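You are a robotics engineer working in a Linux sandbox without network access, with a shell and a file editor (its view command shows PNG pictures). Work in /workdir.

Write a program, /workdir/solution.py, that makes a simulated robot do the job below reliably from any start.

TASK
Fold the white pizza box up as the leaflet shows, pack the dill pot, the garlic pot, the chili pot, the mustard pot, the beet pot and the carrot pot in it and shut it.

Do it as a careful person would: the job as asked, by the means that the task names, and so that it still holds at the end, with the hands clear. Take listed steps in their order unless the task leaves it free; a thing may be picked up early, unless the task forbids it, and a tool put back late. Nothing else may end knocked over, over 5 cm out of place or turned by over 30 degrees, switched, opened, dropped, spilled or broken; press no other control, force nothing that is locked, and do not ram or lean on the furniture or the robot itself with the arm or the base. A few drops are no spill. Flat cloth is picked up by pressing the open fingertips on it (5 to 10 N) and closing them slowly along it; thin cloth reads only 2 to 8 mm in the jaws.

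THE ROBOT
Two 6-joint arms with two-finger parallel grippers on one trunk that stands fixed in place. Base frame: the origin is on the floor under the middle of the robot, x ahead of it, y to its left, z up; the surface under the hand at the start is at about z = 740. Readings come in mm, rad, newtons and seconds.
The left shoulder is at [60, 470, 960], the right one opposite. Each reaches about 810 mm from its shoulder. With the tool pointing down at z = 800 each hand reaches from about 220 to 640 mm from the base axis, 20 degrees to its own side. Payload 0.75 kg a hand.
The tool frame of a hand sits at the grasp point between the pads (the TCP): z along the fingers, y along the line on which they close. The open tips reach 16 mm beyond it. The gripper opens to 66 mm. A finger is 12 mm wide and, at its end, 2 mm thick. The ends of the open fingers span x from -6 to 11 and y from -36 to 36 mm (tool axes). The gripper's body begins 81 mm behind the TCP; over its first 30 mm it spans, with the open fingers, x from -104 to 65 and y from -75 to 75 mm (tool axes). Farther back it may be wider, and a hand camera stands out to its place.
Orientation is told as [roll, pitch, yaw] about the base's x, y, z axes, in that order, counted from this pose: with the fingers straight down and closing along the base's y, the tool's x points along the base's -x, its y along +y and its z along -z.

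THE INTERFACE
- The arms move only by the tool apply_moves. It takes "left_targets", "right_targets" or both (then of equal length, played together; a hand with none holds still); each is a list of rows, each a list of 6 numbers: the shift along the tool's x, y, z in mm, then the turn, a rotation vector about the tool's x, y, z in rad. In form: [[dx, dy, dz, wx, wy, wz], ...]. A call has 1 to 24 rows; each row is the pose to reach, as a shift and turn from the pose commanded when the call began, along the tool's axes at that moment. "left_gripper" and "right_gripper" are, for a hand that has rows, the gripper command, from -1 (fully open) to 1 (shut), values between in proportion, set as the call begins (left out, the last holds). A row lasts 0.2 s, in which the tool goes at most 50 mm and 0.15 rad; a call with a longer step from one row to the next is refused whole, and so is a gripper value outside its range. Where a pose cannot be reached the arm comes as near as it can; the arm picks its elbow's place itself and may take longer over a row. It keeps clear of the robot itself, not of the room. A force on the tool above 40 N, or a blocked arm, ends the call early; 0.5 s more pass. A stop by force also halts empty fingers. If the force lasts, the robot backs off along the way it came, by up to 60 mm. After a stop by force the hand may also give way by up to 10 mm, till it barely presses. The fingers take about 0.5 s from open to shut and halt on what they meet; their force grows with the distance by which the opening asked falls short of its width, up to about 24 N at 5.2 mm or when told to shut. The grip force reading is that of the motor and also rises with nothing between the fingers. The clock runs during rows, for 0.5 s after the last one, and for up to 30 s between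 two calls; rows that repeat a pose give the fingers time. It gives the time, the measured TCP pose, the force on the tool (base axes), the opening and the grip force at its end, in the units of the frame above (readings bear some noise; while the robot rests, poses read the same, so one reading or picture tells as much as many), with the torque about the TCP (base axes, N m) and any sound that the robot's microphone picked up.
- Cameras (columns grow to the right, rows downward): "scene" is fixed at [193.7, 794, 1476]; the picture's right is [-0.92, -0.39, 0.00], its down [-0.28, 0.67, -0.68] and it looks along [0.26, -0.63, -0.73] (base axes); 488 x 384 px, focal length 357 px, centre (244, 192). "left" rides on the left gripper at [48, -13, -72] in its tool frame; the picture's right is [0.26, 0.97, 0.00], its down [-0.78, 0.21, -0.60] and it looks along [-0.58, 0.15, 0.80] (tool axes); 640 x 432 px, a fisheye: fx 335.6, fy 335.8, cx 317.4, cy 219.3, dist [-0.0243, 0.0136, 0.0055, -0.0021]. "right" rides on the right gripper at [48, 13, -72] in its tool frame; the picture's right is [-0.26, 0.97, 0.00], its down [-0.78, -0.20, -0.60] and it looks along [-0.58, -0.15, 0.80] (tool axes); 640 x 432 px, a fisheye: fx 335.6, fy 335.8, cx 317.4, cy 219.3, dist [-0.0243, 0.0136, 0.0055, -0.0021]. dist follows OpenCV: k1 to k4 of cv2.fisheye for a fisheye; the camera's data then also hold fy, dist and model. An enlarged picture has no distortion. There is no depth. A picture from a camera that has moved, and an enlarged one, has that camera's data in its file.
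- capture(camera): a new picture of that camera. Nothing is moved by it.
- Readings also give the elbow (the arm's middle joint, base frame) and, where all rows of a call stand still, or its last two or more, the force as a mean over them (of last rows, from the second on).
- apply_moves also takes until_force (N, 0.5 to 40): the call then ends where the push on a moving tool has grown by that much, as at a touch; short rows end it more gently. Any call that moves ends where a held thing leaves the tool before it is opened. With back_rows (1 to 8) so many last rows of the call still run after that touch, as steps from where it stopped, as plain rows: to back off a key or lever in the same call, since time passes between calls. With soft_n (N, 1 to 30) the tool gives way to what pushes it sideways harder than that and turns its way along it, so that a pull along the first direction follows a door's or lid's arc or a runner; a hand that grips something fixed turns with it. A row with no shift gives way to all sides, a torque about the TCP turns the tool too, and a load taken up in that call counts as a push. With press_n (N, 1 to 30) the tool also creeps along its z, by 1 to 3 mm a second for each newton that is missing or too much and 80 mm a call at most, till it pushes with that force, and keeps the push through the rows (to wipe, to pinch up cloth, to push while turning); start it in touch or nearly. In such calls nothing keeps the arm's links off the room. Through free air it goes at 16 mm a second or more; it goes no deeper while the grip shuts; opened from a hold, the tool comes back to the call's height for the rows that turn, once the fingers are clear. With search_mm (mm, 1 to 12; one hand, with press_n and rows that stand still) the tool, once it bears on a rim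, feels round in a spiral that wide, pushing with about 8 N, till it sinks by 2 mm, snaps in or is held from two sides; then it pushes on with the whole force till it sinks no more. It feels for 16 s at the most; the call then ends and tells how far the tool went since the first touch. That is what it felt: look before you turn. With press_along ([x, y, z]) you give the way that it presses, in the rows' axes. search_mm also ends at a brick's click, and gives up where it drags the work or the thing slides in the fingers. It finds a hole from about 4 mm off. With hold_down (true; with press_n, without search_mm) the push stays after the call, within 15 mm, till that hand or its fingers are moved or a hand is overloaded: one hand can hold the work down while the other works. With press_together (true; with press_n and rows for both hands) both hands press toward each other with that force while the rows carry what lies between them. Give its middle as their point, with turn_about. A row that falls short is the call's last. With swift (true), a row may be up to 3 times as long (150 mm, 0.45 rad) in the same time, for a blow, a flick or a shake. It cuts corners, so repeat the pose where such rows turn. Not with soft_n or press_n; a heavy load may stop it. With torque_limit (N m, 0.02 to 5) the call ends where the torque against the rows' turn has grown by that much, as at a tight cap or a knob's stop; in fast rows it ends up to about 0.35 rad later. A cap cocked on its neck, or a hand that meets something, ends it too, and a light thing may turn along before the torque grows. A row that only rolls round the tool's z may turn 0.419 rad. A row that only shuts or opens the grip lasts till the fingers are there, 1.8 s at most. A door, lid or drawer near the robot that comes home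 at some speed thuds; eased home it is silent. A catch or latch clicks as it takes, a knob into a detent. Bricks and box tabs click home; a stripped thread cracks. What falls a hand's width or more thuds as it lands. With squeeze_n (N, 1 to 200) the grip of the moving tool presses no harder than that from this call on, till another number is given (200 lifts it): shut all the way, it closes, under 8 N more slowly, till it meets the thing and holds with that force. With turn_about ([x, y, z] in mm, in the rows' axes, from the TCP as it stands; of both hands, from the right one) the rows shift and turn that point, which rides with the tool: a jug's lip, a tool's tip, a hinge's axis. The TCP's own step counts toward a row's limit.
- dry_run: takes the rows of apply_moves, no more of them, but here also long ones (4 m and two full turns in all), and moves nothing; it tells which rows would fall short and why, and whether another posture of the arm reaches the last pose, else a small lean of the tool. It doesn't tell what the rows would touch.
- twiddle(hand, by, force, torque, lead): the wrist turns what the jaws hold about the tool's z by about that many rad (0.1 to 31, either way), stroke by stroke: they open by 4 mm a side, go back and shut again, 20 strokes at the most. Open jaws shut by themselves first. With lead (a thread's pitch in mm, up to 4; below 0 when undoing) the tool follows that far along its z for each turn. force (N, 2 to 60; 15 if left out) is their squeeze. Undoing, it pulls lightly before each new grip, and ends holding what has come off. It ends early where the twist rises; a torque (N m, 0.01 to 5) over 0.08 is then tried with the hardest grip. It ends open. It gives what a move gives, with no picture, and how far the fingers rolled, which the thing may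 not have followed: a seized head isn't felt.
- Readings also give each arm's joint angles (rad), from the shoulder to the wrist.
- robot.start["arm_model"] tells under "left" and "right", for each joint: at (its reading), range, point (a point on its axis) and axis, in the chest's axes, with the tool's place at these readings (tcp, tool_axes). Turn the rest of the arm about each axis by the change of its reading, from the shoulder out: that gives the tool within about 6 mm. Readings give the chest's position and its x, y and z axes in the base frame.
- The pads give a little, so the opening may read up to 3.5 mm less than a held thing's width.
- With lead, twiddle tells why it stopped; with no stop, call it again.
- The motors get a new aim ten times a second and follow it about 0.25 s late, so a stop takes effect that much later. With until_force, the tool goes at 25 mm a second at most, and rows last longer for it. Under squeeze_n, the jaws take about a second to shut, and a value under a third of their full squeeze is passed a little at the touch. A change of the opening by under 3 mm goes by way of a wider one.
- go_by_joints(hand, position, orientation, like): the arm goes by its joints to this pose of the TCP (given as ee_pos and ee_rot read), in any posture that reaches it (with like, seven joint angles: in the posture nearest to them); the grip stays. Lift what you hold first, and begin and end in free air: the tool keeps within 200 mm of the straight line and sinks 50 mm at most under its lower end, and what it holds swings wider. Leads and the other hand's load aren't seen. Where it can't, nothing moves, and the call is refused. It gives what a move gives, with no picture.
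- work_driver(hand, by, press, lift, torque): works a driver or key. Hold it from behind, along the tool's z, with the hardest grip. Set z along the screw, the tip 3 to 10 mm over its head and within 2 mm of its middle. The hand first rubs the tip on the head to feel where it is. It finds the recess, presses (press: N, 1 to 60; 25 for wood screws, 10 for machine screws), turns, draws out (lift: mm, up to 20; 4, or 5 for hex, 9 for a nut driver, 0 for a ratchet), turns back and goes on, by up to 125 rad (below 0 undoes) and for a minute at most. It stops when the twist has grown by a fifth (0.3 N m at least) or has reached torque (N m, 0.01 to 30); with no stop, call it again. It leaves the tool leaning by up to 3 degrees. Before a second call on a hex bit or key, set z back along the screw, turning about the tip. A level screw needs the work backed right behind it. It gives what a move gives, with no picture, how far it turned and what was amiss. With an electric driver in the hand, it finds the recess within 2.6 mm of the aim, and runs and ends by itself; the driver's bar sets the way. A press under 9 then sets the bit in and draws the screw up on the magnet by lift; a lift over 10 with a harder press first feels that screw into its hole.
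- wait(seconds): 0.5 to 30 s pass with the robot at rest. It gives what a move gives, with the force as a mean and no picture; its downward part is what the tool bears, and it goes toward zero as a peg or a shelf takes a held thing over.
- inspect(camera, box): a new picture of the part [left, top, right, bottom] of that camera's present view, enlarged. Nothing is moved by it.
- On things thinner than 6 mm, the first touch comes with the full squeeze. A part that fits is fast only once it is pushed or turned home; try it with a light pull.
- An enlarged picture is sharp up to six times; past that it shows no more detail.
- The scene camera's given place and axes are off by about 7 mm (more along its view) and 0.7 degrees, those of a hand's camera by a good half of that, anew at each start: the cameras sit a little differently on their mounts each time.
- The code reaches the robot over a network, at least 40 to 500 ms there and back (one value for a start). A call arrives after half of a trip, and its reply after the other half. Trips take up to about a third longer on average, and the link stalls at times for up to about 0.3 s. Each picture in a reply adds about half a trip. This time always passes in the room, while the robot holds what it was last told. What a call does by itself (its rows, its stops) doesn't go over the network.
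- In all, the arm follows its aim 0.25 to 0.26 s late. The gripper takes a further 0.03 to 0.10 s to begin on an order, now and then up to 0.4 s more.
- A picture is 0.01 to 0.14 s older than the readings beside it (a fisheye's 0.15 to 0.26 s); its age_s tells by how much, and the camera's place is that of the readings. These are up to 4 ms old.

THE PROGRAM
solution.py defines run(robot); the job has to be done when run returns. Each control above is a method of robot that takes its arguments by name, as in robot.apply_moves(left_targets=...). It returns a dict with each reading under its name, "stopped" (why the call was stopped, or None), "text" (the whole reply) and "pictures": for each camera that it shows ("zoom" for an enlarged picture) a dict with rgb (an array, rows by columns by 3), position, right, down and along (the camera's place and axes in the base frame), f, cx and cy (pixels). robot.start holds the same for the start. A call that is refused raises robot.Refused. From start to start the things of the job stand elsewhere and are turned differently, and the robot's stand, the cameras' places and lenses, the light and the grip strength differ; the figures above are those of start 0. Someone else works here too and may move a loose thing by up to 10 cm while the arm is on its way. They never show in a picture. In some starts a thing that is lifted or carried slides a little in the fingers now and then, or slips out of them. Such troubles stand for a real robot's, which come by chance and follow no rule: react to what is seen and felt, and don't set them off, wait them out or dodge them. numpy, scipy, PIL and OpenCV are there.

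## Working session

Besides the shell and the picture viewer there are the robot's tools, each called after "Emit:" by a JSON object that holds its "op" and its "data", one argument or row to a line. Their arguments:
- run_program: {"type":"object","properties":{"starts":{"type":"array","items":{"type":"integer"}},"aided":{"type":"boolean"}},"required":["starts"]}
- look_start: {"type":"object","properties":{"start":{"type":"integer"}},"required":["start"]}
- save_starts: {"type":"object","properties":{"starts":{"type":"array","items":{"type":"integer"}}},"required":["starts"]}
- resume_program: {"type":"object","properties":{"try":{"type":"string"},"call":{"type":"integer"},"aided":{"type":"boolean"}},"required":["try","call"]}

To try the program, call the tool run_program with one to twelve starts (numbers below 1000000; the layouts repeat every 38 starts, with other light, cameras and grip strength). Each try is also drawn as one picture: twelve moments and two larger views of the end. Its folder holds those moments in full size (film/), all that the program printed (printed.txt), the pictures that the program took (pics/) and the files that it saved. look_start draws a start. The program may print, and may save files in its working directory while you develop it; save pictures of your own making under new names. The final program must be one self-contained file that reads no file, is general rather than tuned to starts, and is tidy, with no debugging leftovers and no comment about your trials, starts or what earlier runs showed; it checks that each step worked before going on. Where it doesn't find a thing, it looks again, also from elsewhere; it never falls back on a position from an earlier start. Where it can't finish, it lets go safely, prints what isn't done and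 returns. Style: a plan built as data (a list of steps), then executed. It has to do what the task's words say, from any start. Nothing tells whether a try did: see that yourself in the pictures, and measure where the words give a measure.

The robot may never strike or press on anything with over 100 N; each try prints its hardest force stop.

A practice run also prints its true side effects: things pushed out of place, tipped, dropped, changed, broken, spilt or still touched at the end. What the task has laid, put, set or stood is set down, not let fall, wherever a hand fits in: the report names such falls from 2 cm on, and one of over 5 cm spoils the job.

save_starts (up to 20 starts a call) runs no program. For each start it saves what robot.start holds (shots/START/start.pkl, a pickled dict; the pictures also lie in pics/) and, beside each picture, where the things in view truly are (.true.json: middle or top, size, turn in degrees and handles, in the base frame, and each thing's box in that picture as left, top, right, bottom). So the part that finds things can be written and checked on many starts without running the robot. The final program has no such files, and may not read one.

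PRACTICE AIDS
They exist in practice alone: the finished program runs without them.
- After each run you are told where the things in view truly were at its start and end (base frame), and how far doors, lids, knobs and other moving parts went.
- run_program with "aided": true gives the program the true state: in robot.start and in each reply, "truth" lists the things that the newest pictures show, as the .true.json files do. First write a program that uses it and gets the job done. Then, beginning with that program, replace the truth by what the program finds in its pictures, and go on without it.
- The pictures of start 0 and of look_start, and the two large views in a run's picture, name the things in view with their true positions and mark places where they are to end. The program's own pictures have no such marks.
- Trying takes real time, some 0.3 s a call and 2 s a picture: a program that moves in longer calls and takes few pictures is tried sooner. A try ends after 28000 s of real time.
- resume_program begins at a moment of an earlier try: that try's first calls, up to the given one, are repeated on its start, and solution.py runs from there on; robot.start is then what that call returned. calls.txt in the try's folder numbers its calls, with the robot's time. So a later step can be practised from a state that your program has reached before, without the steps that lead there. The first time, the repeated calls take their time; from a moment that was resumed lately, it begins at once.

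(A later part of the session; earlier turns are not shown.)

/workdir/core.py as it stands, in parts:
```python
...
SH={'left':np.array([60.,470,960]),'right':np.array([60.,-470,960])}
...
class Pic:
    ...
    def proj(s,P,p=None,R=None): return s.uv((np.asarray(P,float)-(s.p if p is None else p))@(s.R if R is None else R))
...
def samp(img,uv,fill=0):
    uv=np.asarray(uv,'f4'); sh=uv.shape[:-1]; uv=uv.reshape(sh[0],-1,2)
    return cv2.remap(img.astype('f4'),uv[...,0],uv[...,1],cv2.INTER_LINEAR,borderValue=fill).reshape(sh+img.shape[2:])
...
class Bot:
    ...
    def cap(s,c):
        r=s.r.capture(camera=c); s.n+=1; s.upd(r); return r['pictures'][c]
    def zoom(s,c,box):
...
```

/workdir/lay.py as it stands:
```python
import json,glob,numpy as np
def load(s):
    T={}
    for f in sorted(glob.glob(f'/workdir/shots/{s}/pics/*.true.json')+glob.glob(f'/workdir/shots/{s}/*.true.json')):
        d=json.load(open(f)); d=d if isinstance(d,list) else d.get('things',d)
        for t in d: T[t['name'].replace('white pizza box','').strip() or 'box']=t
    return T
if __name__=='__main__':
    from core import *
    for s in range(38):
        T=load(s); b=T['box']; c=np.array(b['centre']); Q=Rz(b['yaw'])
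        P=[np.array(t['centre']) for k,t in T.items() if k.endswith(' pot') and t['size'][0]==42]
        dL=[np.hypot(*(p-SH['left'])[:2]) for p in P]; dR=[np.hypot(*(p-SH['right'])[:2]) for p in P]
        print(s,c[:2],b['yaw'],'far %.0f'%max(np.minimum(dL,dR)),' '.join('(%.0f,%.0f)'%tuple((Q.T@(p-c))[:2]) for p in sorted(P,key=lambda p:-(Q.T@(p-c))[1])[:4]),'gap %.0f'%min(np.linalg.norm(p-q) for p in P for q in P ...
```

```bash
cd /workdir; for s in 53 3 33 15; do echo "=== $s"; awk '/ready/{p=1} p{print} / off: A/&&!/right off/{if(p)exit}' runs/051_start$s/log.txt | cut -c1-130; grep -iE "sound|click|heard" runs/051_start$s/out.txt | cut -c1-150; done
```

```text
=== 53
804 ready: A 23 0 69 B 69 0 72 ph 4 w 47/0 F 3 3 -1 | 46 7 72 80 80 83 82 | 0 0 0 
805 roll: A 13 -2 61 B 60 -2 65 ph 4 w 47/0 F 4 4 0 | 48 8 86 80 80 82 82 | -0 -0 -0 
806 roll: A 1 -1 60 B 48 -1 63 ph 4 w 47/0 F 3 3 -0 | 52 9 93 81 80 82 81 | -5 1 0 
807 roll: A -8 -1 57 B 39 -2 60 ph 4 w 47/0 F 4 2 1 | 59 10 98 83 84 81 81 | -6 1 0 
808 roll: A -17 -1 57 B 29 -1 61 ph 4 w 47/0 F 3 3 2 | 64 10 98 88 90 81 81 | -8 1 0 
809 roll: A -28 -1 56 B 19 -1 60 ph 4 w 47/0 F 4 3 1 | 71 10 97 94 96 81 81 | -11 1 0 
810 roll: A -31 -1 53 B 16 -1 56 ph 5 w 47/0 F 1 -2 6 | 74 10 100 97 99 84 84 | -11 1 0 
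811 roll: A -32 -1 46 B 14 -1 50 ph 4 w 47/0 F 0 -1 4 | 76 11 108 90 93 88 89 | -11 1 0 
812 pinch: A -34 -0 41 B 5 0 41 ph 0 w 39/0 F -3 -4 10 | 80 12 114 89 89 90 90 | -9 2 0 
813 pinch: A -33 1 39 B 3 1 39 ph 0 w 36/2 F -4 -4 26 | 81 10 117 89 89 90 90 | -8 3 0 
814 pinch: A -29 4 38 B 2 4 38 ph 0 w 32/3 F -9 -11 29 | 82 10 119 89 89 90 90 | -5 5 0 
815 pinch: A -29 1 16 B -3 1 15 ph -0 w 26/2 F -1 -1 6 | 90 16 135 90 90 89 89 | -2 4 -0 
816 pinch: A -23 -1 9 B -1 -1 9 ph -0 w 22/14 F -1 -2 0 | 90 27 133 90 90 89 89 | -1 2 -1 2
817 pinch: A -19 -1 8 B -3 -1 8 ph -0 w 16/9 F -1 -0 1 | 91 41 127 90 90 90 90 | -3 3 -1 
818 pinch: A -16 -3 9 B -5 -3 9 ph -1 w 11/10 F -2 -1 0 | 91 51 124 90 90 90 90 | -4 -0 -0 
819 full: A -14 -3 9 B -6 -3 9 ph -1 w 8/32 F -2 -2 0 | 91 57 122 90 90 90 90 | -6 -0 0 2
820 full: A -14 -3 9 B -6 -3 9 ph -1 w 8/32 F -1 -2 0 | 91 58 121 90 90 90 90 | -5 -0 -0 2
821 drag: A -14 -3 7 B -5 -3 7 ph -0 w 8/32 F 1 0 20 | 91 59 121 90 90 90 90 | -5 -0 0 1
822 drag: A -14 -3 7 B -6 -3 7 ph -0 w 8/32 F -2 -4 25 | 90 59 120 90 90 90 90 | -5 -0 0 1
825 light: A -14 -3 7 B -5 -3 7 ph -0 w 9/9 F 2 2 0 | 90 60 120 90 90 90 90 | -5 1 0 
top [  1.   25.5 -60.  -40.   58.   60. ]
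right tip [-15.4 -88.2  61.4]
834 top: A -9 -3 9 B -0 -3 9 ph 0 w 9/9 F 0 1 -4 | 90 60 119 90 90 90 90 | -0 -0 -1 1
   right [-17.8 -85.6  55. ] [-2.4 -6.6 17.9]
835 top: A -9 -3 9 B -1 -3 9 ph 0 w 9/9 F 2 2 -5 | 90 66 114 90 90 90 90 | -0 -0 -1 1
   right [-17.7 -85.5  54.1] [ 0.2 -0.3 28.5]
836 top: A -9 -3 9 B -0 -3 9 ph 0 w 9/10 F 1 2 -5 | 90 75 106 90 90 90 90 | -0 -1 -1 1
   right [-17.5 -85.7  53.6] [ 1.2  2.2 29.9]
838 ease: A -9 -4 9 B 1 -4 9 ph 0 w 10/6 F 1 1 0 | 90 95 86 90 90 90 90 | 0 -1 -1 2
839 ease: A -9 -5 9 B 2 -5 9 ph 0 w 11/0 F 1 1 -1 | 90 95 85 90 90 90 90 | 0 -1 -1 2
840 ease: A -10 -5 10 B 3 -5 10 ph -0 w 14/0 F -1 -1 -1 | 90 95 85 90 90 90 90 | 0 -1 -1 2
841 right off: A -10 -5 11 B 4 -5 11 ph 0 w 14/0 F -2 -1 -0 | 89 93 86 90 90 90 90 | 3 -2 2 
844 open: A -19 -3 14 B 11 -4 14 ph -0 w 30/0 F 2 1 -1 | 89 93 86 90 90 90 90 | 3 -2 2 
845 off: A -19 -4 91 B 11 -4 91 ph -0 w 30/0 F 1 0 -2 | 89 93 86 90 90 90 90 | 3 -2 2 
   TXT 838 heard: click, click
=== 3
844 ready: A 21 0 74 B 67 -0 78 ph 4 w 47/0 F 1 -1 -2 | 53 1 71 82 82 83 82 | 0 0 0 
845 roll: A 8 -1 65 B 54 -2 68 ph 4 w 46/0 F 3 5 0 | 55 2 89 83 82 83 82 | -1 1 0 
846 roll: A -0 -1 60 B 46 -2 63 ph 4 w 46/0 F 3 4 -1 | 59 2 101 83 83 82 82 | -1 1 0 
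847 roll: A -9 -1 58 B 38 -2 61 ph 4 w 46/0 F 3 4 0 | 66 2 103 85 86 82 81 | -1 0 0 
848 roll: A -18 -0 57 B 28 -1 60 ph 4 w 46/0 F 3 4 0 | 74 3 103 86 94 82 81 | -2 1 0 
849 roll: A -29 -1 54 B 18 -1 57 ph 4 w 46/0 F 3 4 0 | 81 3 102 88 98 82 82 | -3 1 0 
850 roll: A -32 -0 52 B 14 -1 55 ph 4 w 46/0 F 0 -1 4 | 85 3 103 88 103 82 84 | -3 2 1 
851 roll: A -34 0 45 B 12 0 48 ph 4 w 46/0 F 0 0 3 | 87 4 111 89 89 83 83 | -3 2 0 
852 pinch: A -38 -1 34 B 2 -1 34 ph -1 w 40/0 F -0 -4 2 | 90 5 119 90 90 84 84 | -1 3 0 
853 pinch: A -35 -1 28 B 0 -1 28 ph -0 w 35/2 F 1 1 8 | 90 10 122 90 90 84 84 | -0 3 1 
854 pinch: A -32 -2 22 B 1 -2 21 ph -0 w 32/5 F 2 2 11 | 90 20 122 90 90 85 85 | -0 3 0 
855 pinch: A -27 -2 16 B -0 -2 15 ph -0 w 27/3 F -1 -1 7 | 90 28 125 90 90 86 86 | -1 3 0 
856 pinch: A -22 -2 12 B -0 -2 12 ph -0 w 22/4 F -1 -2 7 | 90 37 124 90 90 87 87 | -1 3 0 
857 pinch: A -18 -2 11 B -1 -2 11 ph -0 w 16/6 F -0 -3 6 | 90 46 123 90 90 87 87 | -2 3 0 
858 pinch: A -15 -3 10 B -3 -3 10 ph -1 w 12/8 F -1 -4 3 | 90 53 122 90 90 88 88 | -4 1 -0 
859 full: A -13 -3 10 B -5 -3 10 ph -0 w 8/18 F -0 -0 1 | 91 58 122 90 90 88 88 | -5 2 -0 1
860 full: A -13 -2 10 B -5 -2 10 ph -0 w 8/18 F -0 -1 5 | 90 59 120 90 90 88 88 | -5 2 -0 1
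862 light: A -13 -3 10 B -4 -3 10 ph -0 w 9/8 F -1 -2 2 | 90 59 120 90 90 88 88 | -5 2 -0 1
top [  1.3  22.3 -60.  -25.   58.   60. ]
right tip [-14.9 -90.   63.2]
871 top: A -9 -4 9 B -0 -4 9 ph -1 w 9/9 F -2 -0 0 | 90 60 119 90 90 88 88 | 0 0 0 
   right [-16.  -87.6  51.7] [-3.3 -9.5 18.2]
872 top: A -9 -4 9 B -0 -4 9 ph -1 w 9/8 F -0 -0 0 | 90 62 118 90 90 88 88 | -1 0 0 
   right [-16.7 -87.5  51.5] [-1.3 -4.1 24.9]
873 top: A -9 -4 9 B -0 -4 9 ph -1 w 9/8 F 1 0 1 | 90 74 107 90 90 88 88 | -1 0 0 1
   right [-15.9 -87.5  50.2] [ 0.9  0.2 30.2]
875 ease: A -10 -5 9 B 0 -5 9 ph -1 w 10/0 F -1 -2 1 | 90 86 94 90 90 89 89 | -1 1 0 1
876 ease: A -10 -5 9 B 0 -5 8 ph -1 w 10/0 F 0 -1 1 | 90 89 92 90 90 89 89 | -1 0 0 1
877 ease: A -11 -4 8 B 2 -4 8 ph -1 w 13/0 F 0 0 1 | 90 91 90 90 90 89 89 | -1 -0 0 1
878 right off: A -10 -5 8 B 3 -5 8 ph -1 w 13/0 F 1 -0 1 | 89 89 90 90 90 89 89 | 1 0 2 
881 open: A -22 -6 7 B 8 -6 7 ph -0 w 30/0 F 2 4 -2 | 89 89 90 90 90 89 89 | 1 0 2 
882 off: A -23 -5 84 B 7 -6 84 ph -0 w 30/0 F -0 1 -2 | 89 89 90 90 90 89 89 | 1 0 2 
   TXT 875 heard: click, click
=== 33
836 ready: A 22 -0 70 B 68 -0 73 ph 4 w 47/0 F 2 4 -2 | 49 8 68 80 80 81 80 | 0 0 0 
837 roll: A 12 -2 64 B 59 -2 67 ph 4 w 47/0 F 2 4 -2 | 52 8 85 80 80 81 80 | -0 0 0 
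838 roll: A 2 -2 60 B 49 -2 63 ph 4 w 47/0 F 3 3 0 | 57 9 95 81 81 80 80 | -2 0 0 
839 roll: A -6 -2 59 B 41 -3 63 ph 4 w 47/0 F 3 3 1 | 62 10 96 85 85 80 80 | -3 0 0 
840 roll: A -15 -1 59 B 32 -2 62 ph 4 w 47/0 F 3 3 3 | 69 10 96 93 94 80 80 | -4 1 1 
841 roll: A -24 -1 57 B 23 -2 60 ph 4 w 47/0 F 3 3 2 | 78 10 95 105 105 81 81 | -4 1 1 
842 roll: A -28 -1 55 B 19 -2 59 ph 4 w 47/0 F 1 -3 10 | 82 10 95 111 112 84 84 | -5 1 1 
843 roll: A -33 1 52 B 14 1 56 ph 4 w 47/0 F -1 -5 14 | 89 10 96 119 120 88 88 | -3 4 1 
844 pinch: A -33 3 49 B 7 3 50 ph 0 w 40/1 F -4 -9 22 | 92 10 96 123 124 91 92 | -2 5 1 
847 pinch: A -35 -1 27 B 0 -1 27 ph -0 w 35/1 F -1 -0 1 | 90 15 120 90 90 85 85 | -0 4 0 
848 pinch: A -33 -3 19 B -0 -3 19 ph -0 w 33/3 F 1 -0 6 | 90 19 124 90 90 86 86 | -0 4 0 
849 pinch: A -28 -3 13 B -1 -3 13 ph -0 w 27/7 F 1 -3 4 | 90 26 126 90 90 86 86 | -1 4 0 
850 pinch: A -24 -1 11 B -1 -1 11 ph -0 w 22/6 F -1 -2 3 | 90 36 124 90 90 87 87 | -1 5 0 
851 pinch: A -19 -1 9 B -3 -1 9 ph -0 w 16/7 F -1 -1 1 | 90 46 123 90 90 87 87 | -3 6 1 1
852 pinch: A -17 -3 10 B -6 -3 10 ph -1 w 11/5 F -1 -1 0 | 90 55 121 90 90 88 88 | -6 4 1 
853 full: A -16 -3 10 B -7 -3 10 ph -1 w 8/23 F -2 -2 1 | 91 58 121 90 90 88 88 | -8 4 1 1
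854 full: A -16 -3 9 B -7 -3 9 ph -1 w 8/24 F -0 -1 0 | 90 59 120 90 90 88 88 | -7 4 1 1
855 drag: A -16 -4 8 B -8 -4 8 ph -0 w 8/23 F 2 -0 20 | 90 60 120 90 90 88 88 | -7 3 1 
856 drag: A -16 -3 8 B -8 -3 8 ph -0 w 8/23 F -3 -5 26 | 90 60 119 90 90 88 88 | -7 3 1 
859 light: A -17 -4 8 B -8 -4 8 ph -0 w 9/7 F 2 3 -2 | 90 60 119 90 90 88 88 | -8 3 1 
top [  1.2  14.2 -60.  -25.   50.   60. ]
right tip [-18.4 -90.4  69.1]
868 top: A -9 -6 9 B -0 -6 9 ph -0 w 9/7 F 1 4 -4 | 90 61 119 90 90 88 88 | -0 0 -0 1
   right [-18.3 -89.7  53.1] [-3.  -5.4 16.9]
869 top: A -9 -6 9 B -0 -6 9 ph -0 w 9/8 F 2 2 -5 | 90 64 116 90 90 88 88 | -0 0 -0 1
   right [-18.1 -90.   52.4] [-1.1 -0.9 28.1]
870 top: A -9 -6 9 B -0 -6 9 ph -0 w 9/8 F 2 1 -5 | 90 77 104 90 90 89 89 | -0 0 -0 1
   right [-17.5 -90.   51.7] [ 0.   1.  31.8]
872 ease: A -9 -7 9 B 1 -7 9 ph -0 w 10/0 F 0 0 0 | 90 84 96 90 90 89 89 | 1 0 -0 2
873 ease: A -9 -7 9 B 2 -7 9 ph -0 w 10/0 F -0 1 0 | 90 89 91 90 90 89 89 | 1 0 -0 2
874 ease: A -10 -7 9 B 3 -7 9 ph -0 w 13/0 F -0 -1 -1 | 90 91 89 90 90 89 89 | 1 0 -0 1
875 right off: A -10 -7 10 B 3 -7 10 ph -0 w 13/0 F -0 -2 -0 | 89 90 89 90 90 89 89 | 2 -0 3 
878 open: A -22 -9 9 B 8 -9 9 ph -0 w 30/0 F 2 4 -2 | 89 90 89 90 90 89 89 | 2 -0 3 
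879 off: A -23 -7 88 B 7 -7 88 ph -0 w 30/0 F -1 1 -2 | 89 90 89 90 90 89 89 | 2 -0 3 
=== 15
726 ready: A 24 -0 75 B 71 -1 79 ph 4 w 47/0 F 0 1 -1 | 49 6 68 81 81 82 81 | 0 0 0 
727 roll: A 14 -2 65 B 61 -3 68 ph 4 w 47/0 F 4 4 -0 | 53 6 81 81 81 82 81 | 0 0 0 
728 roll: A 3 -3 60 B 49 -3 63 ph 4 w 47/0 F 3 3 1 | 60 7 94 83 82 81 80 | -0 -0 -0 
729 roll: A -7 -2 58 B 40 -3 62 ph 4 w 47/0 F 3 3 1 | 67 8 96 84 88 80 80 | -2 -0 -0 
730 roll: A -16 -2 57 B 30 -3 61 ph 4 w 47/0 F 4 3 1 | 75 8 95 89 96 80 80 | -3 -0 -0 
731 roll: A -24 -2 55 B 22 -3 59 ph 4 w 47/0 F 3 2 2 | 81 8 94 96 102 81 81 | -4 0 0 
732 roll: A -29 -2 53 B 18 -3 57 ph 4 w 47/0 F 1 -3 9 | 86 8 95 102 109 83 84 | -4 0 0 
733 roll: A -32 0 51 B 15 0 54 ph 4 w 47/0 F -3 -4 13 | 91 8 96 109 116 85 87 | -3 3 0 
734 pinch: A -29 2 49 B 10 2 50 ph 1 w 39/1 F -5 -8 22 | 91 10 96 109 116 86 88 | -1 4 1 
736 pinch: A -35 -5 25 B -0 -5 25 ph -1 w 35/1 F 1 0 -2 | 57 6 76 83 82 83 81 | -28 4 1 
737 pinch: A -32 -3 19 B -1 -3 19 ph -0 w 31/0 F -2 -3 1 | 53 6 74 82 81 83 81 | -31 4 1 
738 pinch: A -29 -3 16 B -3 -3 15 ph -0 w 26/1 F -3 -3 3 | 52 5 73 82 80 82 81 | -34 4 1 
739 pinch: A -24 -2 13 B -3 -2 13 ph -0 w 22/2 F -1 -2 2 | 57 4 61 82 80 81 78 | -29 6 1 
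741 pinch: A -21 -2 14 B -6 -2 14 ph -1 w 15/1 F -0 -0 -1 | 66 4 48 84 82 80 76 | -24 7 1 
743 pinch: A -12 -0 14 B -2 -0 14 ph 0 w 10/2 F 0 -1 -1 | 74 4 35 86 84 79 73 | -13 8 0 
744 full: A -9 0 15 B -5 0 15 ph 0 w 4/30 F -1 -0 -1 | 83 0 22 88 87 79 72 | -8 8 -0 
745 full: A -8 0 16 B -4 0 16 ph 0 w 4/30 F 0 0 1 | 83 0 22 88 87 79 72 | -7 9 -0 
746 drag: A -8 0 14 B -4 0 14 ph -0 w 4/30 F -7 -8 24 | 83 1 22 88 87 79 72 | -7 8 -0 
747 drag: A -8 0 14 B -4 1 14 ph -0 w 4/30 F -8 -12 30 | 83 1 22 88 87 79 72 | -7 8 -0 
750 light: A -6 2 16 B -2 2 16 ph 0 w 5/8 F 0 2 -2 | 83 1 22 88 87 79 72 | -5 10 -0 1
top [  1.5  25.2 -60.  -40.   58.   60. ]
right tip [-15.8 -89.9  62. ]
759 top: A -7 -4 19 B -3 -4 19 ph -0 w 5/6 F -3 -0 -4 | 89 1 6 89 89 79 72 | -3 5 -11 2
   right [-18.2 -89.6  57.5] [-4.2 -8.2 20.6]
760 top: A 1 -8 19 B 5 -8 19 ph 0 w 4/5 F -0 1 -2 | 81 3 20 87 86 79 72 | 0 1 -0 1
   right [  1.6 -93.6   2.5] [ 0.1 -1.9  7.4]
761 top: A 1 -8 19 B 5 -8 19 ph 0 w 4/5 F 0 1 -1 | 82 3 20 87 86 79 72 | 0 1 -0 1
   right [  1.5 -93.9   2.6] [ 2.3  3.8 13.1]
763 ease: A -2 -7 20 B 7 -7 20 ph 0 w 9/2 F -1 -1 -2 | 74 4 29 86 84 78 72 | -3 1 0 1
764 ease: A -2 -8 20 B 9 -8 20 ph 0 w 11/0 F 1 1 0 | 70 5 29 84 82 78 72 | -6 1 0 1
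765 ease: A -2 -8 20 B 9 -8 20 ph 0 w 11/2 F 0 -0 -0 | 70 5 29 84 82 78 72 | -7 2 1 
766 right off: A -2 -7 22 B 10 -7 22 ph 0 w 11/2 F 0 2 -1 | 75 4 28 86 84 78 72 | -2 4 -9 1
769 open: A -10 -5 31 B 21 -5 31 ph 0 w 30/0 F -1 -2 -0 | 54 4 29 78 81 77 72 | -12 9 1 
771 off: A -46 -6 107 B 20 -5 107 ph -0 w 66/0 F 0 1 -2 | 53 4 31 78 81 77 72 | -14 8 0 
```

```bash
cd /workdir && for s in 3 33 24 23; do echo "=== $s"; awk '/^hold/{p=1} p{print}' runs/051_start$s/log.txt | cut -c1-140;  tail -4 runs/051_start$s/out.txt | cut -c1-200; done; tail -12 runs/051_start53/log.txt | cut -c1-130; tail -3 runs/051_start53/out.txt
```

```text
=== 3
hold 24 [-31.  -24.6   1.3] [ 1.3  3.6 22.1]
site back wall left 1 0 2.87
1178 grasp: A 219 -0 16 B 221 -0 17 ph 5 w 2/20 F 1 -1 -1 | 0 -0 96 88 81 83 83 89 89 | 0 0 0 
1179 lift: A 216 -0 45 B 218 -0 45 ph 10 w 2/20 F 2 -6 -2 | 0 4 92 88 81 83 83 89 89 | 0 0 0 
1180 lift: A 206 1 82 B 208 1 82 ph 15 w 2/20 F 1 -6 -2 | 0 9 86 88 81 83 83 89 89 | 0 0 0 
1181 lift: A 186 2 123 B 188 2 124 ph 22 w 2/20 F 1 1 -3 | 0 13 80 88 81 83 83 89 89 | -0 1 0 
1182 lift: A 158 2 159 B 160 2 160 ph 28 w 2/20 F -0 -2 -4 | 0 14 74 88 81 83 83 89 89 | -0 1 0 
1183 lift: A 120 2 192 B 122 2 193 ph 35 w 2/20 F 2 3 -1 | 0 14 68 88 81 83 83 89 89 | -0 1 0 
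1187 let go: A 137 4 151 B 196 4 180 ph 25 w 66/0 F 0 0 -1 | 0 -2 87 88 81 84 83 89 89 | 0 1 0 
1189 behind: A 172 -5 22 B 233 -1 -0 ph -20 w 65/0 F -2 2 8 | 0 -4 87 88 81 84 83 89 89 | 0 1 0 
1190 push: A 90 4 148 B 152 4 133 ph -14 w 63/0 F -0 -0 -3 | 0 7 87 88 81 84 83 89 89 | -1 1 0 
1191 push: A 48 5 175 B 110 4 167 ph -7 w 63/0 F 1 -0 -2 | 0 11 87 88 81 84 83 89 89 | -3 2 0 
1192 push: A -5 6 190 B 58 5 189 ph -1 w 63/0 F 1 3 -1 | 0 11 87 88 81 84 83 89 89 | -9 2 0 
1193 push: A -60 7 194 B 3 6 196 ph 1 w 63/0 F 2 3 -2 | 0 10 87 88 81 88 83 89 89 | -25 2 0 
1194 push: A -86 7 192 B -23 6 193 ph 1 w 63/1 F 2 3 -0 | 73 9 87 88 81 88 88 89 89 | -60 2 -1 
1195 push: A -111 5 185 B -48 5 186 ph 1 w 63/0 F 2 3 -1 | 69 8 87 88 81 88 88 89 89 | -103 1 -0 
1196 push: A -139 6 171 B -75 5 172 ph 1 w 63/0 F 2 4 1 | 74 10 87 88 81 88 88 89 89 | -107 1 -1 
1200 shut: A -139 5 171 B -76 5 172 ph 1 w 63/0 F 1 3 0 | 74 10 87 88 81 88 88 89 89 | -107 1 -1 
1201 shut: A -139 5 171 B -76 4 172 ph 1 w 63/0 F 2 3 -0 | 74 10 87 88 81 88 88 89 89 | -107 1 -1 
1202 shut: A -139 5 171 B -76 4 172 ph 1 w 63/0 F 2 3 0 | 74 10 87 88 81 88 88 89 89 | -107 -0 -1 
1204 shut: A -139 5 171 B -76 4 172 ph 1 w 63/1 F 1 2 -0 | 74 10 87 88 81 88 88 89 89 | -107 -0 -1 
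1205 shut: A -140 5 171 B -76 4 172 ph 1 w 63/0 F 1 2 -0 | 74 10 87 88 81 88 88 89 89 | -107 -1 -1 
1206 shut: A -140 5 171 B -76 4 172 ph 1 w 63/0 F 1 2 0 | 74 10 87 88 81 88 88 89 89 | -107 -1 -1 
1208 shut: A -140 4 171 B -76 4 172 ph 1 w 63/0 F 2 2 0 | 74 10 87 88 81 88 88 89 89 | -107 -1 -1 
1209 shut: A -140 4 171 B -77 4 172 ph 1 w 63/0 F 1 2 0 | 74 10 87 88 81 88 88 89 89 | -107 -1 -1 
1210 pressed: A -140 4 171 B -77 4 172 ph 1 w 63/0 F 0 2 0 | 74 9 87 88 81 88 88 89 89 | -107 -0 -1 
1213 up: A -140 4 174 B -77 3 175 ph 1 w 63/0 F -1 -0 -2 | 74 8 87 88 81 88 88 89 89 | -107 -1 -1 1
1214 up: A -140 4 190 B -77 3 191 ph 1 w 63/0 F 0 -0 -3 | 75 8 87 88 81 88 88 89 89 | -106 -2 -2 1
1215 up: A -140 3 225 B -77 3 226 ph 1 w 63/1 F 0 1 -1 | 75 8 87 88 81 88 88 89 89 | -106 -1 -2 1
1216 up: A -141 4 289 B -78 2 290 ph 1 w 63/0 F 3 4 -2 | 27 -2 87 88 81 84 85 89 89 | -108 0 -1 
1215 up: A -140 3 225 B -77 3 226 ph 1 w 63/1 F 0 1 -1 | 75 8 87 88 81 88 88 89 89 | -106 -1 -2 1
1216 up: A -141 4 289 B -78 2 290 ph 1 w 63/0 F 3 4 -2 | 27 -2 87 88 81 84 85 89 89 | -108 0 -1 
   TXT 1217 left hand out of reach, : row 6 (row 6: the arm would meet the other arm; short by 12.0 mm and 0.017 rad)
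box [344.0, 42.0, 741.0] -21.0 0 iw=91 wt=88 lfe=90 fw=89 rfe=90 ls=89 lbe=84 bw=27 rs=89 rbe=85 l=-2 rlw=81 llw=88 lf=87
=== 33
hold 24 [-32.8 -21.4   5.3] [-0.2  1.2 20.7]
site back wall left 1 0 2.19
1216 grasp: A 221 1 14 B 223 1 14 ph 5 w 2/28 F 3 1 5 | 0 -0 96 85 80 83 82 89 89 | 0 0 0 
1217 lift: A 218 1 45 B 220 1 45 ph 10 w 2/29 F 1 1 -3 | 0 5 91 85 80 83 82 89 89 | 0 0 0 
1218 lift: A 208 1 82 B 210 1 82 ph 15 w 2/29 F 1 -1 -3 | 0 9 85 85 80 83 82 89 89 | 0 0 0 
1219 lift: A 187 0 123 B 189 0 124 ph 22 w 2/29 F 1 1 -3 | 0 13 79 85 80 83 82 89 89 | 0 0 0 
1220 lift: A 157 0 161 B 159 0 162 ph 28 w 2/30 F 1 3 -1 | 0 16 72 85 80 83 82 89 89 | 0 0 0 
1221 lift: A 119 0 192 B 121 0 193 ph 35 w 2/29 F 3 2 -2 | 0 15 67 85 80 83 82 89 89 | 0 0 0 
1225 let go: A 136 1 153 B 196 1 180 ph 25 w 66/0 F 1 0 -2 | 0 1 85 85 80 85 82 89 89 | 0 -0 -0 
1227 behind: A 165 -4 24 B 226 -2 1 ph -20 w 65/0 F -0 1 6 | 0 -1 85 85 80 85 82 89 89 | 0 -0 -0 
1228 push: A 89 2 149 B 153 1 134 ph -14 w 66/1 F 0 0 -3 | 0 10 85 85 80 85 82 89 89 | 0 -0 -0 
1229 push: A 46 1 177 B 111 1 168 ph -8 w 66/0 F 1 3 -1 | 0 14 85 85 80 85 82 89 89 | 0 -0 -0 
1230 push: A -5 2 192 B 61 2 190 ph -1 w 66/0 F 1 3 -1 | 0 14 85 85 80 85 82 89 89 | -1 0 0 
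1231 push: A -60 2 196 B 6 2 197 ph 1 w 66/0 F 3 3 -0 | 0 14 85 85 80 85 82 89 89 | -4 -1 -0 
1232 push: A -87 3 194 B -21 3 195 ph 0 w 66/1 F 3 2 -0 | 0 13 85 85 80 85 82 89 89 | -4 -1 -0 
1233 push: A -112 2 187 B -46 2 188 ph 0 w 66/0 F 3 3 -1 | 0 17 85 85 80 85 82 89 89 | -5 -1 -0 
1234 push: A -141 2 174 B -75 2 175 ph 0 w 66/1 F 3 3 1 | 0 30 85 85 80 90 82 89 89 | -5 -1 -0 
1238 shut: A -142 2 174 B -76 1 175 ph 0 w 66/0 F 3 1 0 | 90 23 85 85 80 90 82 89 89 | -25 -1 0 
1239 shut: A -142 2 174 B -76 1 175 ph 0 w 66/0 F 2 2 0 | 90 23 85 85 80 90 82 89 89 | -26 -1 0 
1240 shut: A -142 2 174 B -76 1 174 ph 0 w 66/1 F 3 2 0 | 90 23 85 85 80 90 82 89 89 | -26 -1 0 
1242 shut: A -142 1 174 B -76 1 174 ph 0 w 66/0 F 2 2 -0 | 90 23 85 85 80 90 82 89 89 | -26 -1 0 
1243 shut: A -142 1 174 B -76 1 174 ph 0 w 66/0 F 3 2 0 | 90 23 85 85 80 90 82 89 89 | -26 -1 0 
1244 shut: A -142 1 174 B -76 1 174 ph 0 w 66/1 F 2 2 0 | 90 23 85 85 80 90 82 89 89 | -26 -2 -0 
1246 shut: A -142 1 174 B -76 1 174 ph 0 w 66/0 F 2 2 1 | 90 23 85 85 80 90 82 89 89 | -26 -2 -0 
1247 shut: A -142 1 174 B -76 1 174 ph 0 w 66/0 F 2 2 1 | 90 23 85 85 80 90 82 89 89 | -26 -2 -0 
1248 pressed: A -143 1 174 B -77 1 175 ph 0 w 66/1 F 2 1 0 | 90 23 85 85 80 90 82 89 89 | -26 -2 -0 
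1251 up: A -144 1 180 B -78 1 181 ph 1 w 66/0 F 0 -0 -2 | 83 19 85 85 80 89 89 89 89 | -59 -2 -1 
1252 up: A -144 1 195 B -78 1 195 ph 1 w 66/0 F 0 -1 -2 | 78 18 85 85 80 89 89 89 89 | -74 -2 -1 1
1253 up: A -144 1 230 B -78 1 230 ph 1 w 66/0 F -1 -1 -2 | 73 17 85 85 80 88 88 89 89 | -75 -2 -1 6
1254 up: A -145 2 294 B -79 1 294 ph 0 w 66/0 F 3 4 -2 | 36 9 85 85 80 85 84 89 89 | -77 -4 -2 
1253 up: A -144 1 230 B -78 1 230 ph 1 w 66/0 F -1 -1 -2 | 73 17 85 85 80 88 88 89 89 | -75 -2 -1 6
1254 up: A -145 2 294 B -79 1 294 ph 0 w 66/0 F 3 4 -2 | 36 9 85 85 80 85 84 89 89 | -77 -4 -2 
   TXT 1255 left hand out of reach, : row 5 (row 5: the arm would meet the other arm; short by 19.0 mm and 0.017 rad)
box [386.0, 74.0, 741.0] -4.0 0 lfe=90 ls=89 fw=89 wt=89 iw=90 lbe=85 bw=36 rs=89 rbe=84 l=9 rlw=80 llw=85 rfe=90 lf=85
=== 24
hold 21 [-33.3 -22.6   3.2] [-0.3  1.  22.9]
site back wall left 1 0 2.01
744 grasp: A 220 0 15 B 223 0 15 ph 5 w 2/28 F 2 0 10 | 0 -0 96 89 81 83 78 82 80 | 0 0 0 
745 lift: A 217 0 45 B 219 0 45 ph 10 w 2/28 F 1 -1 -3 | 0 4 92 89 81 83 78 82 80 | 0 0 0 
746 lift: A 207 -1 82 B 209 -1 82 ph 15 w 2/28 F 1 0 -3 | 0 9 86 89 81 83 78 82 80 | 0 0 0 
747 lift: A 186 -1 124 B 188 -1 125 ph 22 w 2/28 F -1 -0 -3 | 0 13 80 89 81 83 78 82 80 | 0 0 0 
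748 lift: A 158 -1 160 B 160 -1 161 ph 28 w 2/28 F 2 1 -1 | 0 13 74 89 81 83 78 82 80 | 0 0 0 
749 lift: A 119 -1 192 B 121 -1 194 ph 35 w 2/29 F 3 3 -1 | 0 13 68 89 81 83 78 82 80 | 0 0 0 
753 let go: A 137 1 152 B 197 1 180 ph 25 w 66/0 F -0 -0 -2 | 0 -2 87 89 81 83 78 82 80 | -0 -0 -0 
755 behind: A 167 -3 26 B 228 -1 3 ph -21 w 65/0 F -0 1 7 | 0 -5 1 89 81 83 78 82 80 | -0 -0 -0 
756 push: A 90 3 149 B 154 3 134 ph -13 w 66/0 F 0 -0 -2 | 0 -3 1 89 81 83 78 82 80 | 0 0 0 
757 push: A 46 3 176 B 111 2 167 ph -7 w 66/0 F 2 1 -1 | 7 -3 1 89 81 83 78 82 80 | 0 0 0 
758 push: A -5 3 189 B 61 2 188 ph -1 w 66/0 F 1 2 -1 | 7 -3 1 89 81 83 78 82 80 | 0 0 0 
759 push: A -61 2 194 B 5 2 195 ph 1 w 66/0 F 2 2 -2 | 7 -3 1 89 81 83 78 82 80 | 0 0 0 
760 push: A -88 3 192 B -22 3 193 ph 1 w 66/0 F 3 2 0 | 7 -3 1 89 81 83 78 82 80 | 0 0 0 
761 push: A -114 4 185 B -48 4 186 ph 1 w 66/0 F 2 2 0 | 7 -3 1 89 81 83 78 82 80 | 0 0 0 
762 push: A -142 4 171 B -76 4 172 ph 1 w 66/0 F 3 2 -1 | 7 -3 1 89 81 83 78 82 80 | 0 0 0 
766 shut: A -142 3 171 B -76 3 172 ph 1 w 66/0 F 3 2 0 | 7 -3 1 89 81 83 78 82 80 | 0 0 0 
767 shut: A -142 3 171 B -76 3 172 ph 1 w 66/0 F 2 2 0 | 7 -3 1 89 81 83 78 82 80 | 0 0 0 
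768 shut: A -143 3 171 B -77 3 172 ph 1 w 66/0 F 1 1 -0 | 7 -3 1 89 81 83 78 82 80 | 0 0 0 
770 shut: A -143 3 171 B -77 3 172 ph 1 w 66/0 F 2 0 0 | 7 -3 1 89 81 83 78 82 80 | 0 0 0 
771 shut: A -143 3 171 B -77 3 172 ph 1 w 66/0 F 1 1 -0 | 7 -3 1 89 81 83 78 82 80 | 0 0 0 
772 shut: A -143 3 171 B -77 3 172 ph 1 w 66/0 F 2 0 0 | 7 -3 1 89 81 83 78 82 80 | 0 0 0 
774 shut: A -143 3 171 B -77 3 172 ph 1 w 66/0 F 1 0 0 | 7 -3 1 89 81 83 78 82 80 | 0 0 0 
775 shut: A -143 3 171 B -77 3 172 ph 1 w 66/0 F 1 1 -0 | 7 -3 1 89 81 83 78 82 80 | 0 0 0 
776 pressed: A -143 3 171 B -77 3 172 ph 1 w 66/0 F 0 1 -0 | 7 -3 1 89 81 83 78 82 80 | 0 0 0 
779 up: A -143 3 177 B -77 3 179 ph 1 w 66/0 F 1 0 -2 | 7 -3 1 89 81 83 78 82 80 | 0 0 0 
780 up: A -143 3 189 B -77 3 191 ph 2 w 66/0 F -1 -1 -2 | 7 -3 1 89 81 83 78 82 80 | 0 0 0 
781 up: A -144 3 227 B -78 3 228 ph 1 w 66/0 F -3 -3 0 | 7 -3 1 89 81 83 78 82 80 | 0 0 0 
782 up: A -142 1 287 B -77 1 289 ph 1 w 66/0 F 3 4 -1 | 7 -3 1 89 81 83 78 82 80 | 0 0 0 
781 up: A -144 3 227 B -78 3 228 ph 1 w 66/0 F -3 -3 0 | 7 -3 1 89 81 83 78 82 80 | 0 0 0 
782 up: A -142 1 287 B -77 1 289 ph 1 w 66/0 F 3 4 -1 | 7 -3 1 89 81 83 78 82 80 | 0 0 0 
   TXT 783 left hand out of reach, : row 5 (row 5: the arm would meet the other arm; short by 15.0 mm and 0.017 rad)
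box [386.0, 146.0, 741.0] 4.0 0 ls=82 lbe=83 bw=7 rs=80 llw=89 rbe=78 l=-3 rlw=81 lf=1
=== 23
hold 21 [-31.3 -23.1   7. ] [-1.5 -3.7 19.7]
site back wall left 1 0 1.96
783 grasp: A 219 -0 14 B 221 -0 14 ph 5 w 2/33 F 2 -1 5 | 0 -0 96 87 77 82 83 82 81 | 0 0 0 
784 lift: A 215 -0 45 B 217 -0 45 ph 10 w 2/33 F 2 1 -3 | 0 4 91 87 77 82 83 82 81 | 0 -0 -0 
785 lift: A 205 -1 83 B 206 -1 83 ph 15 w 2/33 F 1 2 -3 | 0 9 84 87 77 82 83 82 81 | 0 -0 -0 
786 lift: A 183 -1 125 B 185 -1 126 ph 22 w 2/33 F 0 -1 -4 | 0 13 78 87 77 82 83 82 81 | -0 -0 -0 
787 lift: A 154 -1 161 B 156 -1 162 ph 28 w 2/33 F 1 1 -2 | 0 13 72 87 77 82 83 82 81 | 0 -0 -0 
788 lift: A 116 0 193 B 117 0 194 ph 35 w 2/34 F 1 2 -3 | 0 11 67 87 77 82 83 82 81 | 0 -0 -0 
792 let go: A 135 1 156 B 195 2 184 ph 25 w 66/0 F -0 -1 -2 | 0 -2 86 87 77 82 83 82 81 | 0 -0 0 
794 behind: A 166 -4 28 B 226 -1 4 ph -22 w 65/0 F -0 2 10 | 0 -5 1 87 77 82 83 82 81 | 0 -0 0 
795 push: A 87 2 150 B 151 1 135 ph -14 w 66/0 F 1 -2 -2 | 0 -4 1 87 77 82 83 82 81 | 1 0 0 
796 push: A 43 3 176 B 109 2 167 ph -7 w 66/0 F 1 2 -0 | 0 -4 1 87 77 82 83 82 81 | 1 0 0 
797 push: A -8 4 191 B 58 2 190 ph -1 w 66/0 F 3 3 0 | 0 -4 1 87 77 82 83 82 81 | 1 0 0 
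798 push: A -64 5 195 B 2 4 196 ph 1 w 66/0 F 2 2 -1 | 0 -4 1 87 77 82 83 82 81 | 1 0 0 
799 push: A -90 6 193 B -24 5 194 ph 1 w 66/0 F 3 3 -0 | 0 -4 1 87 77 82 83 82 81 | 1 0 0 
800 push: A -116 6 186 B -50 5 187 ph 1 w 66/0 F 3 2 -0 | 0 -4 1 87 77 82 83 82 81 | 1 0 0 
801 push: A -143 7 171 B -77 6 173 ph 1 w 66/0 F 3 2 -1 | 0 -4 1 87 77 82 83 82 81 | 1 0 0 
806 shut: A -168 5 145 B -103 4 152 ph 6 w 66/0 F 3 2 0 | 0 -4 1 87 77 82 83 82 81 | 1 0 0 
807 shut: A -184 5 120 B -119 4 132 ph 11 w 66/0 F 5 2 -0 | 0 -4 1 87 77 82 83 82 81 | 1 0 0 
808 shut: A -193 5 96 B -130 4 114 ph 16 w 66/0 F 6 2 0 | 0 -4 1 87 77 82 83 82 81 | 1 0 0 
810 shut: A -200 4 78 B -137 4 97 ph 16 w 66/0 F 5 3 1 | 0 -4 1 87 77 82 83 82 81 | 1 0 0 
811 shut: A -203 3 67 B -140 3 85 ph 16 w 66/0 F 5 3 0 | 0 -4 1 87 77 82 83 82 81 | 1 0 0 
812 shut: A -205 7 50 B -141 6 66 ph 14 w 66/0 F -6 -4 -1 | 0 -4 1 87 77 82 83 82 81 | 1 0 0 
814 shut: A -207 7 42 B -142 6 53 ph 10 w 66/0 F -5 -4 -1 | 0 -4 1 87 77 82 83 82 81 | 1 0 0 
815 shut: A -208 7 32 B -142 6 41 ph 7 w 66/0 F -4 -2 -2 | 0 -4 1 87 77 82 83 82 81 | 1 0 0 
816 pressed: A -205 9 27 B -140 8 36 ph 7 w 66/0 F -3 -2 -1 | 0 -4 1 87 77 82 83 82 81 | 1 0 0 
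819 up: A -202 12 26 B -136 10 35 ph 8 w 66/0 F -5 -3 -1 | 0 -4 1 87 77 82 83 82 81 | 1 0 0 
820 up: A -200 14 40 B -135 12 50 ph 9 w 66/0 F -4 -3 -1 | 0 -4 1 87 77 82 83 82 81 | 1 0 0 
821 up: A -200 16 73 B -135 14 83 ph 9 w 66/0 F 0 0 -2 | 0 -4 1 87 77 82 83 82 81 | 1 0 0 
822 up: A -202 16 133 B -137 14 143 ph 9 w 66/0 F -0 -1 -2 | 0 -4 1 87 77 82 83 82 81 | 1 0 0 
820 up: A -200 14 40 B -135 12 50 ph 9 w 66/0 F -4 -3 -1 | 0 -4 1 87 77 82 83 82 81 | 1 0 0 
821 up: A -200 16 73 B -135 14 83 ph 9 w 66/0 F 0 0 -2 | 0 -4 1 87 77 82 83 82 81 | 1 0 0 
822 up: A -202 16 133 B -137 14 143 ph 9 w 66/0 F -0 -1 -2 | 0 -4 1 87 77 82 83 82 81 | 1 0 0 
box [394.0, 156.0, 741.0] 10.0 0 ls=82 lbe=82 bw=7 rs=81 llw=87 rbe=83 l=-4 rlw=77 lf=1
927 lean: A -15 5 1 B -15 5 2 ph 41 w 0/25 F -6 2 28 | 3 | -34 3 7 3
931 open: A -16 1 2 B 34 1 5 ph 3 w 50/3 F -8 1 16 | 0 | -38 0 7 
939 plant: A -40 2 2 B 26 2 3 ph 1 w 66/0 F 1 -1 19 | 16 | -14 3 2 
942 leant: A -41 2 4 B 3 3 26 ph 28 w 49/0 F 2 -1 9 | 27 | -28 4 5 
946 over: A -38 3 3 B -17 3 14 ph 28 w 24/0 F 2 1 23 | 27 | -27 4 4 
954 opened: A -39 0 3 B 27 -0 11 ph 8 w 66/0 F -5 2 16 | 15 | -28 2 4 
955 left: A -36 1 84 B 29 1 94 ph 9 w 66/0 F 1 -0 -2 | 15 | -28 2 4 
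site left side left -1 0 1.26
964 plant: A -3 5 3 B 17 5 3 ph 2 w 20/0 F -0 2 14 | 90 | 0 0 0 
966 shifted: A 2 37 80 B 21 38 81 ph 3 w 20/0 F 1 0 -1 | 90 | 5 12 1 
site left lid wing left -1 -25 -2.11
969 high: A -18 -3 65 B 39 -4 61 ph -4 w 58/0 F -1 1 1 | 1 | 0 -0 0 
    if s.tip()[2]>P[2]+12: s.say('high'); raise RuntimeError('plant')
                                          ^^^^^^^^^^^^^^^^^^^^^^^^^^^
RuntimeError: plant
```

```bash
cd /workdir && for s in 3 33 24; do ls runs/051_start$s/pics/*zoom.png | sort -t/ -k4 -n | tail -6 | tr '\n' ' '; echo; done; grep TXT runs/051_start3/out.txt | tail -22 | cut -c1-170
```

```text
runs/051_start3/pics/935_zoom.png runs/051_start3/pics/1264_zoom.png runs/051_start3/pics/1270_zoom.png runs/051_start3/pics/1274_zoom.png runs/051_start3/pics/1279_zoom.png runs/051_start3/pics/1288_zoom.png 
runs/051_start33/pics/931_zoom.png runs/051_start33/pics/1302_zoom.png runs/051_start33/pics/1308_zoom.png runs/051_start33/pics/1312_zoom.png runs/051_start33/pics/1317_zoom.png runs/051_start33/pics/1326_zoom.png 
runs/051_start24/pics/823_zoom.png runs/051_start24/pics/829_zoom.png runs/051_start24/pics/833_zoom.png runs/051_start24/pics/838_zoom.png runs/051_start24/pics/848_zoom.png 
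   TXT 186 stopped in row 1 (left hand): the held thing left the tool; 
   TXT 405 stopped in row 2 (left hand): the force on the tool passed its limit at 40 N ; 
   TXT 430 stopped in row 2 (left hand): the force on the tool passed its limit at 40 N ; 
   TXT 597 stopped in row 1 (left hand): the force on the tool passed its limit at 40 N ; 
   TXT 674 stopped in row 3 (left hand): the held thing left the tool; 
   TXT 875 heard: click, click
   TXT 950 stopped in row 1 (left hand): the held thing left the tool; 
   TXT 952 stopped in row 1 (left hand): the held thing left the tool; 
   TXT 1189 stopped in row 5 (left hand): the force on the tool passed its limit at 57 N ; 
   TXT 1198 right hand out of reach, : row 1 (row 1: the arm would meet the other arm; short by 19.0 mm and 0.035 rad)
   TXT 1199 right hand out of reach, : row 1 (row 1: the arm would meet the other arm; short by 21.0 mm and 0.035 rad)
   TXT 1200 left hand out of reach, : row 1 (row 1: the arm would meet the other arm; short by 11.0 mm and 0.052 rad)
   TXT 1201 left hand out of reach, : row 1 (row 1: the arm would meet the other arm; short by 9.0 mm and 0.017 rad)
   TXT 1202 left hand out of reach, : row 1 (row 1: the arm would meet the other arm; short by 9.0 mm and 0.017 rad)
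   TXT 1204 left hand out of reach, : row 1 (row 1: the arm would meet the other arm; short by 10.0 mm and 0.017 rad)
   TXT 1205 left hand out of reach, : row 1 (row 1: the arm would meet the other arm; short by 10.0 mm and 0.017 rad)
   TXT 1206 left hand out of reach, : row 1 (row 1: the arm would meet the other arm; short by 10.0 mm and 0.017 rad)
   TXT 1208 left hand out of reach, : row 1 (row 1: the arm would meet the other arm; short by 10.0 mm and 0.0 rad)
   TXT 1209 left hand out of reach, : row 1 (row 1: the arm would meet the other arm; short by 10.0 mm and 0.0 rad)
   TXT 1210 left hand out of reach, : row 1 (row 1: the arm would meet the other arm; short by 38.0 mm and 0.035 rad)
   TXT 1217 left hand out of reach, : row 6 (row 6: the arm would meet the other arm; short by 12.0 mm and 0.017 rad)
```

View /workdir/runs/051_start3/film.png

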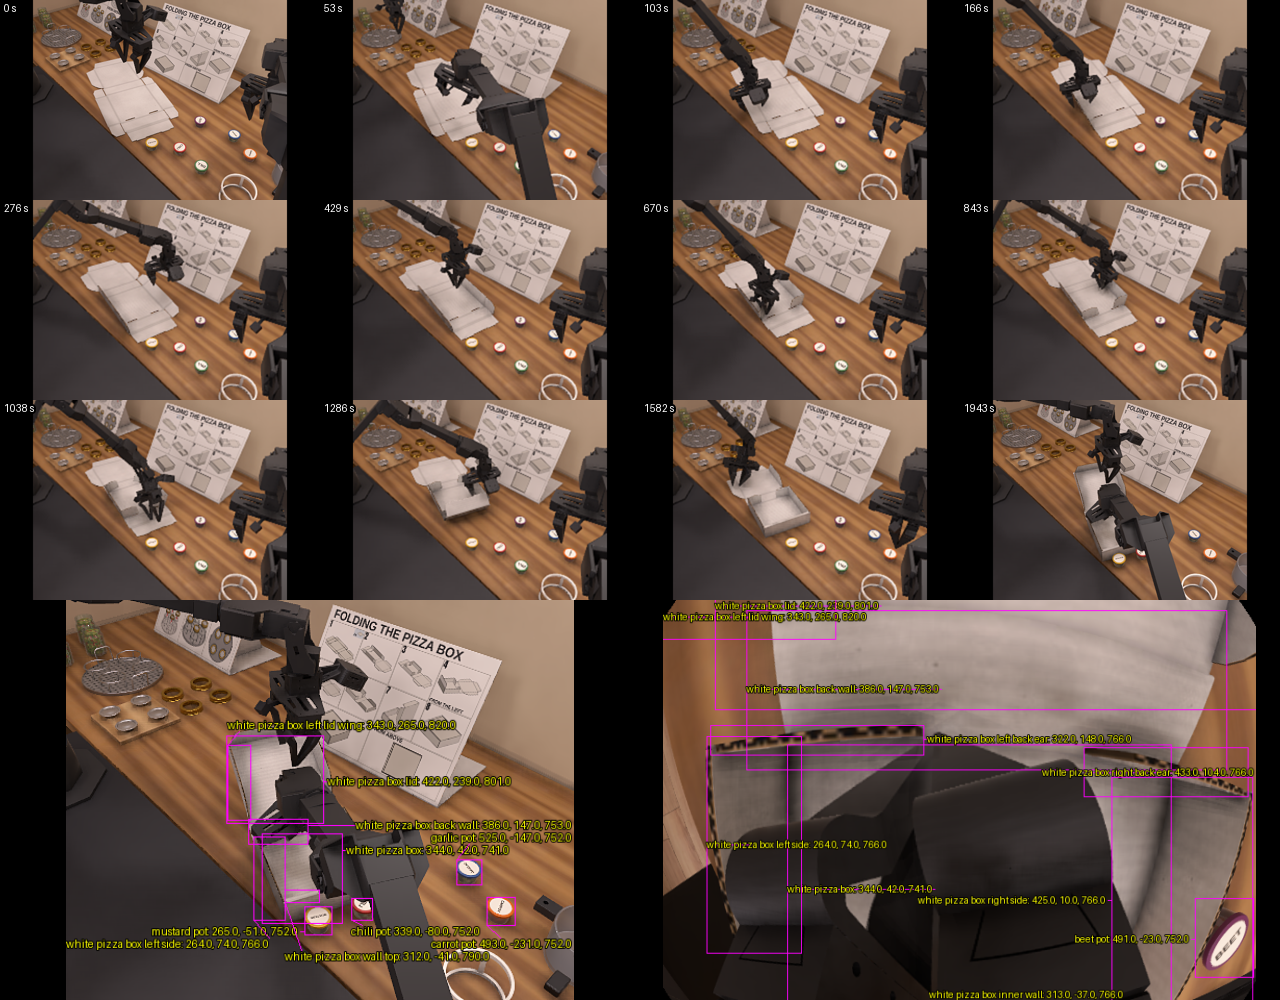

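```bash
cd /workdir && cat > v/tops.py <<'E'
import sys; sys.path.insert(0,'/workdir')
from core import *
from lay import load
def top(pic,x0=150,x1=850,y0=-450,y1=850,s=4,z=740):
    Y,X=np.meshgrid(np.arange(y1,y0,-s),np.arange(x1,x0,-s)); P=np.stack([X,Y,np.full(X.shape,z)],-1)
    return samp(pic.rgb,pic.proj(P)).astype('u1')
if __name__=='__main__':
    ims=[]
    for s in range(38):
        st=pickle.load(open(f'/workdir/shots/{s}/start.pkl','rb')); im=np.ascontiguousarray(top(Pic(st['pictures']['scene'])))
        for x in (230,280,330,600,700): cv2.line(im,(0,(850-x)//4),(12,(850-x)//4),(255,255,0),1)
        for sh in SH.values(): cv2.circle(im,(int((850-sh[1])/4),int((850-sh[0])/4)),150,(0,255,255),1)
        cv2.putText(im,str(s),(14,14),0,.55,(0,255,0),2); ims.append(im)
    ims+=[ims[0]*0]*2
    cv2.imwrite('/workdir/v/a.png',np.vstack([np.hstack(ims[i:i+5]) for i in range(0,40,5)])[...,::-1])
E
python v/tops.py
```

```text
(no output)
```

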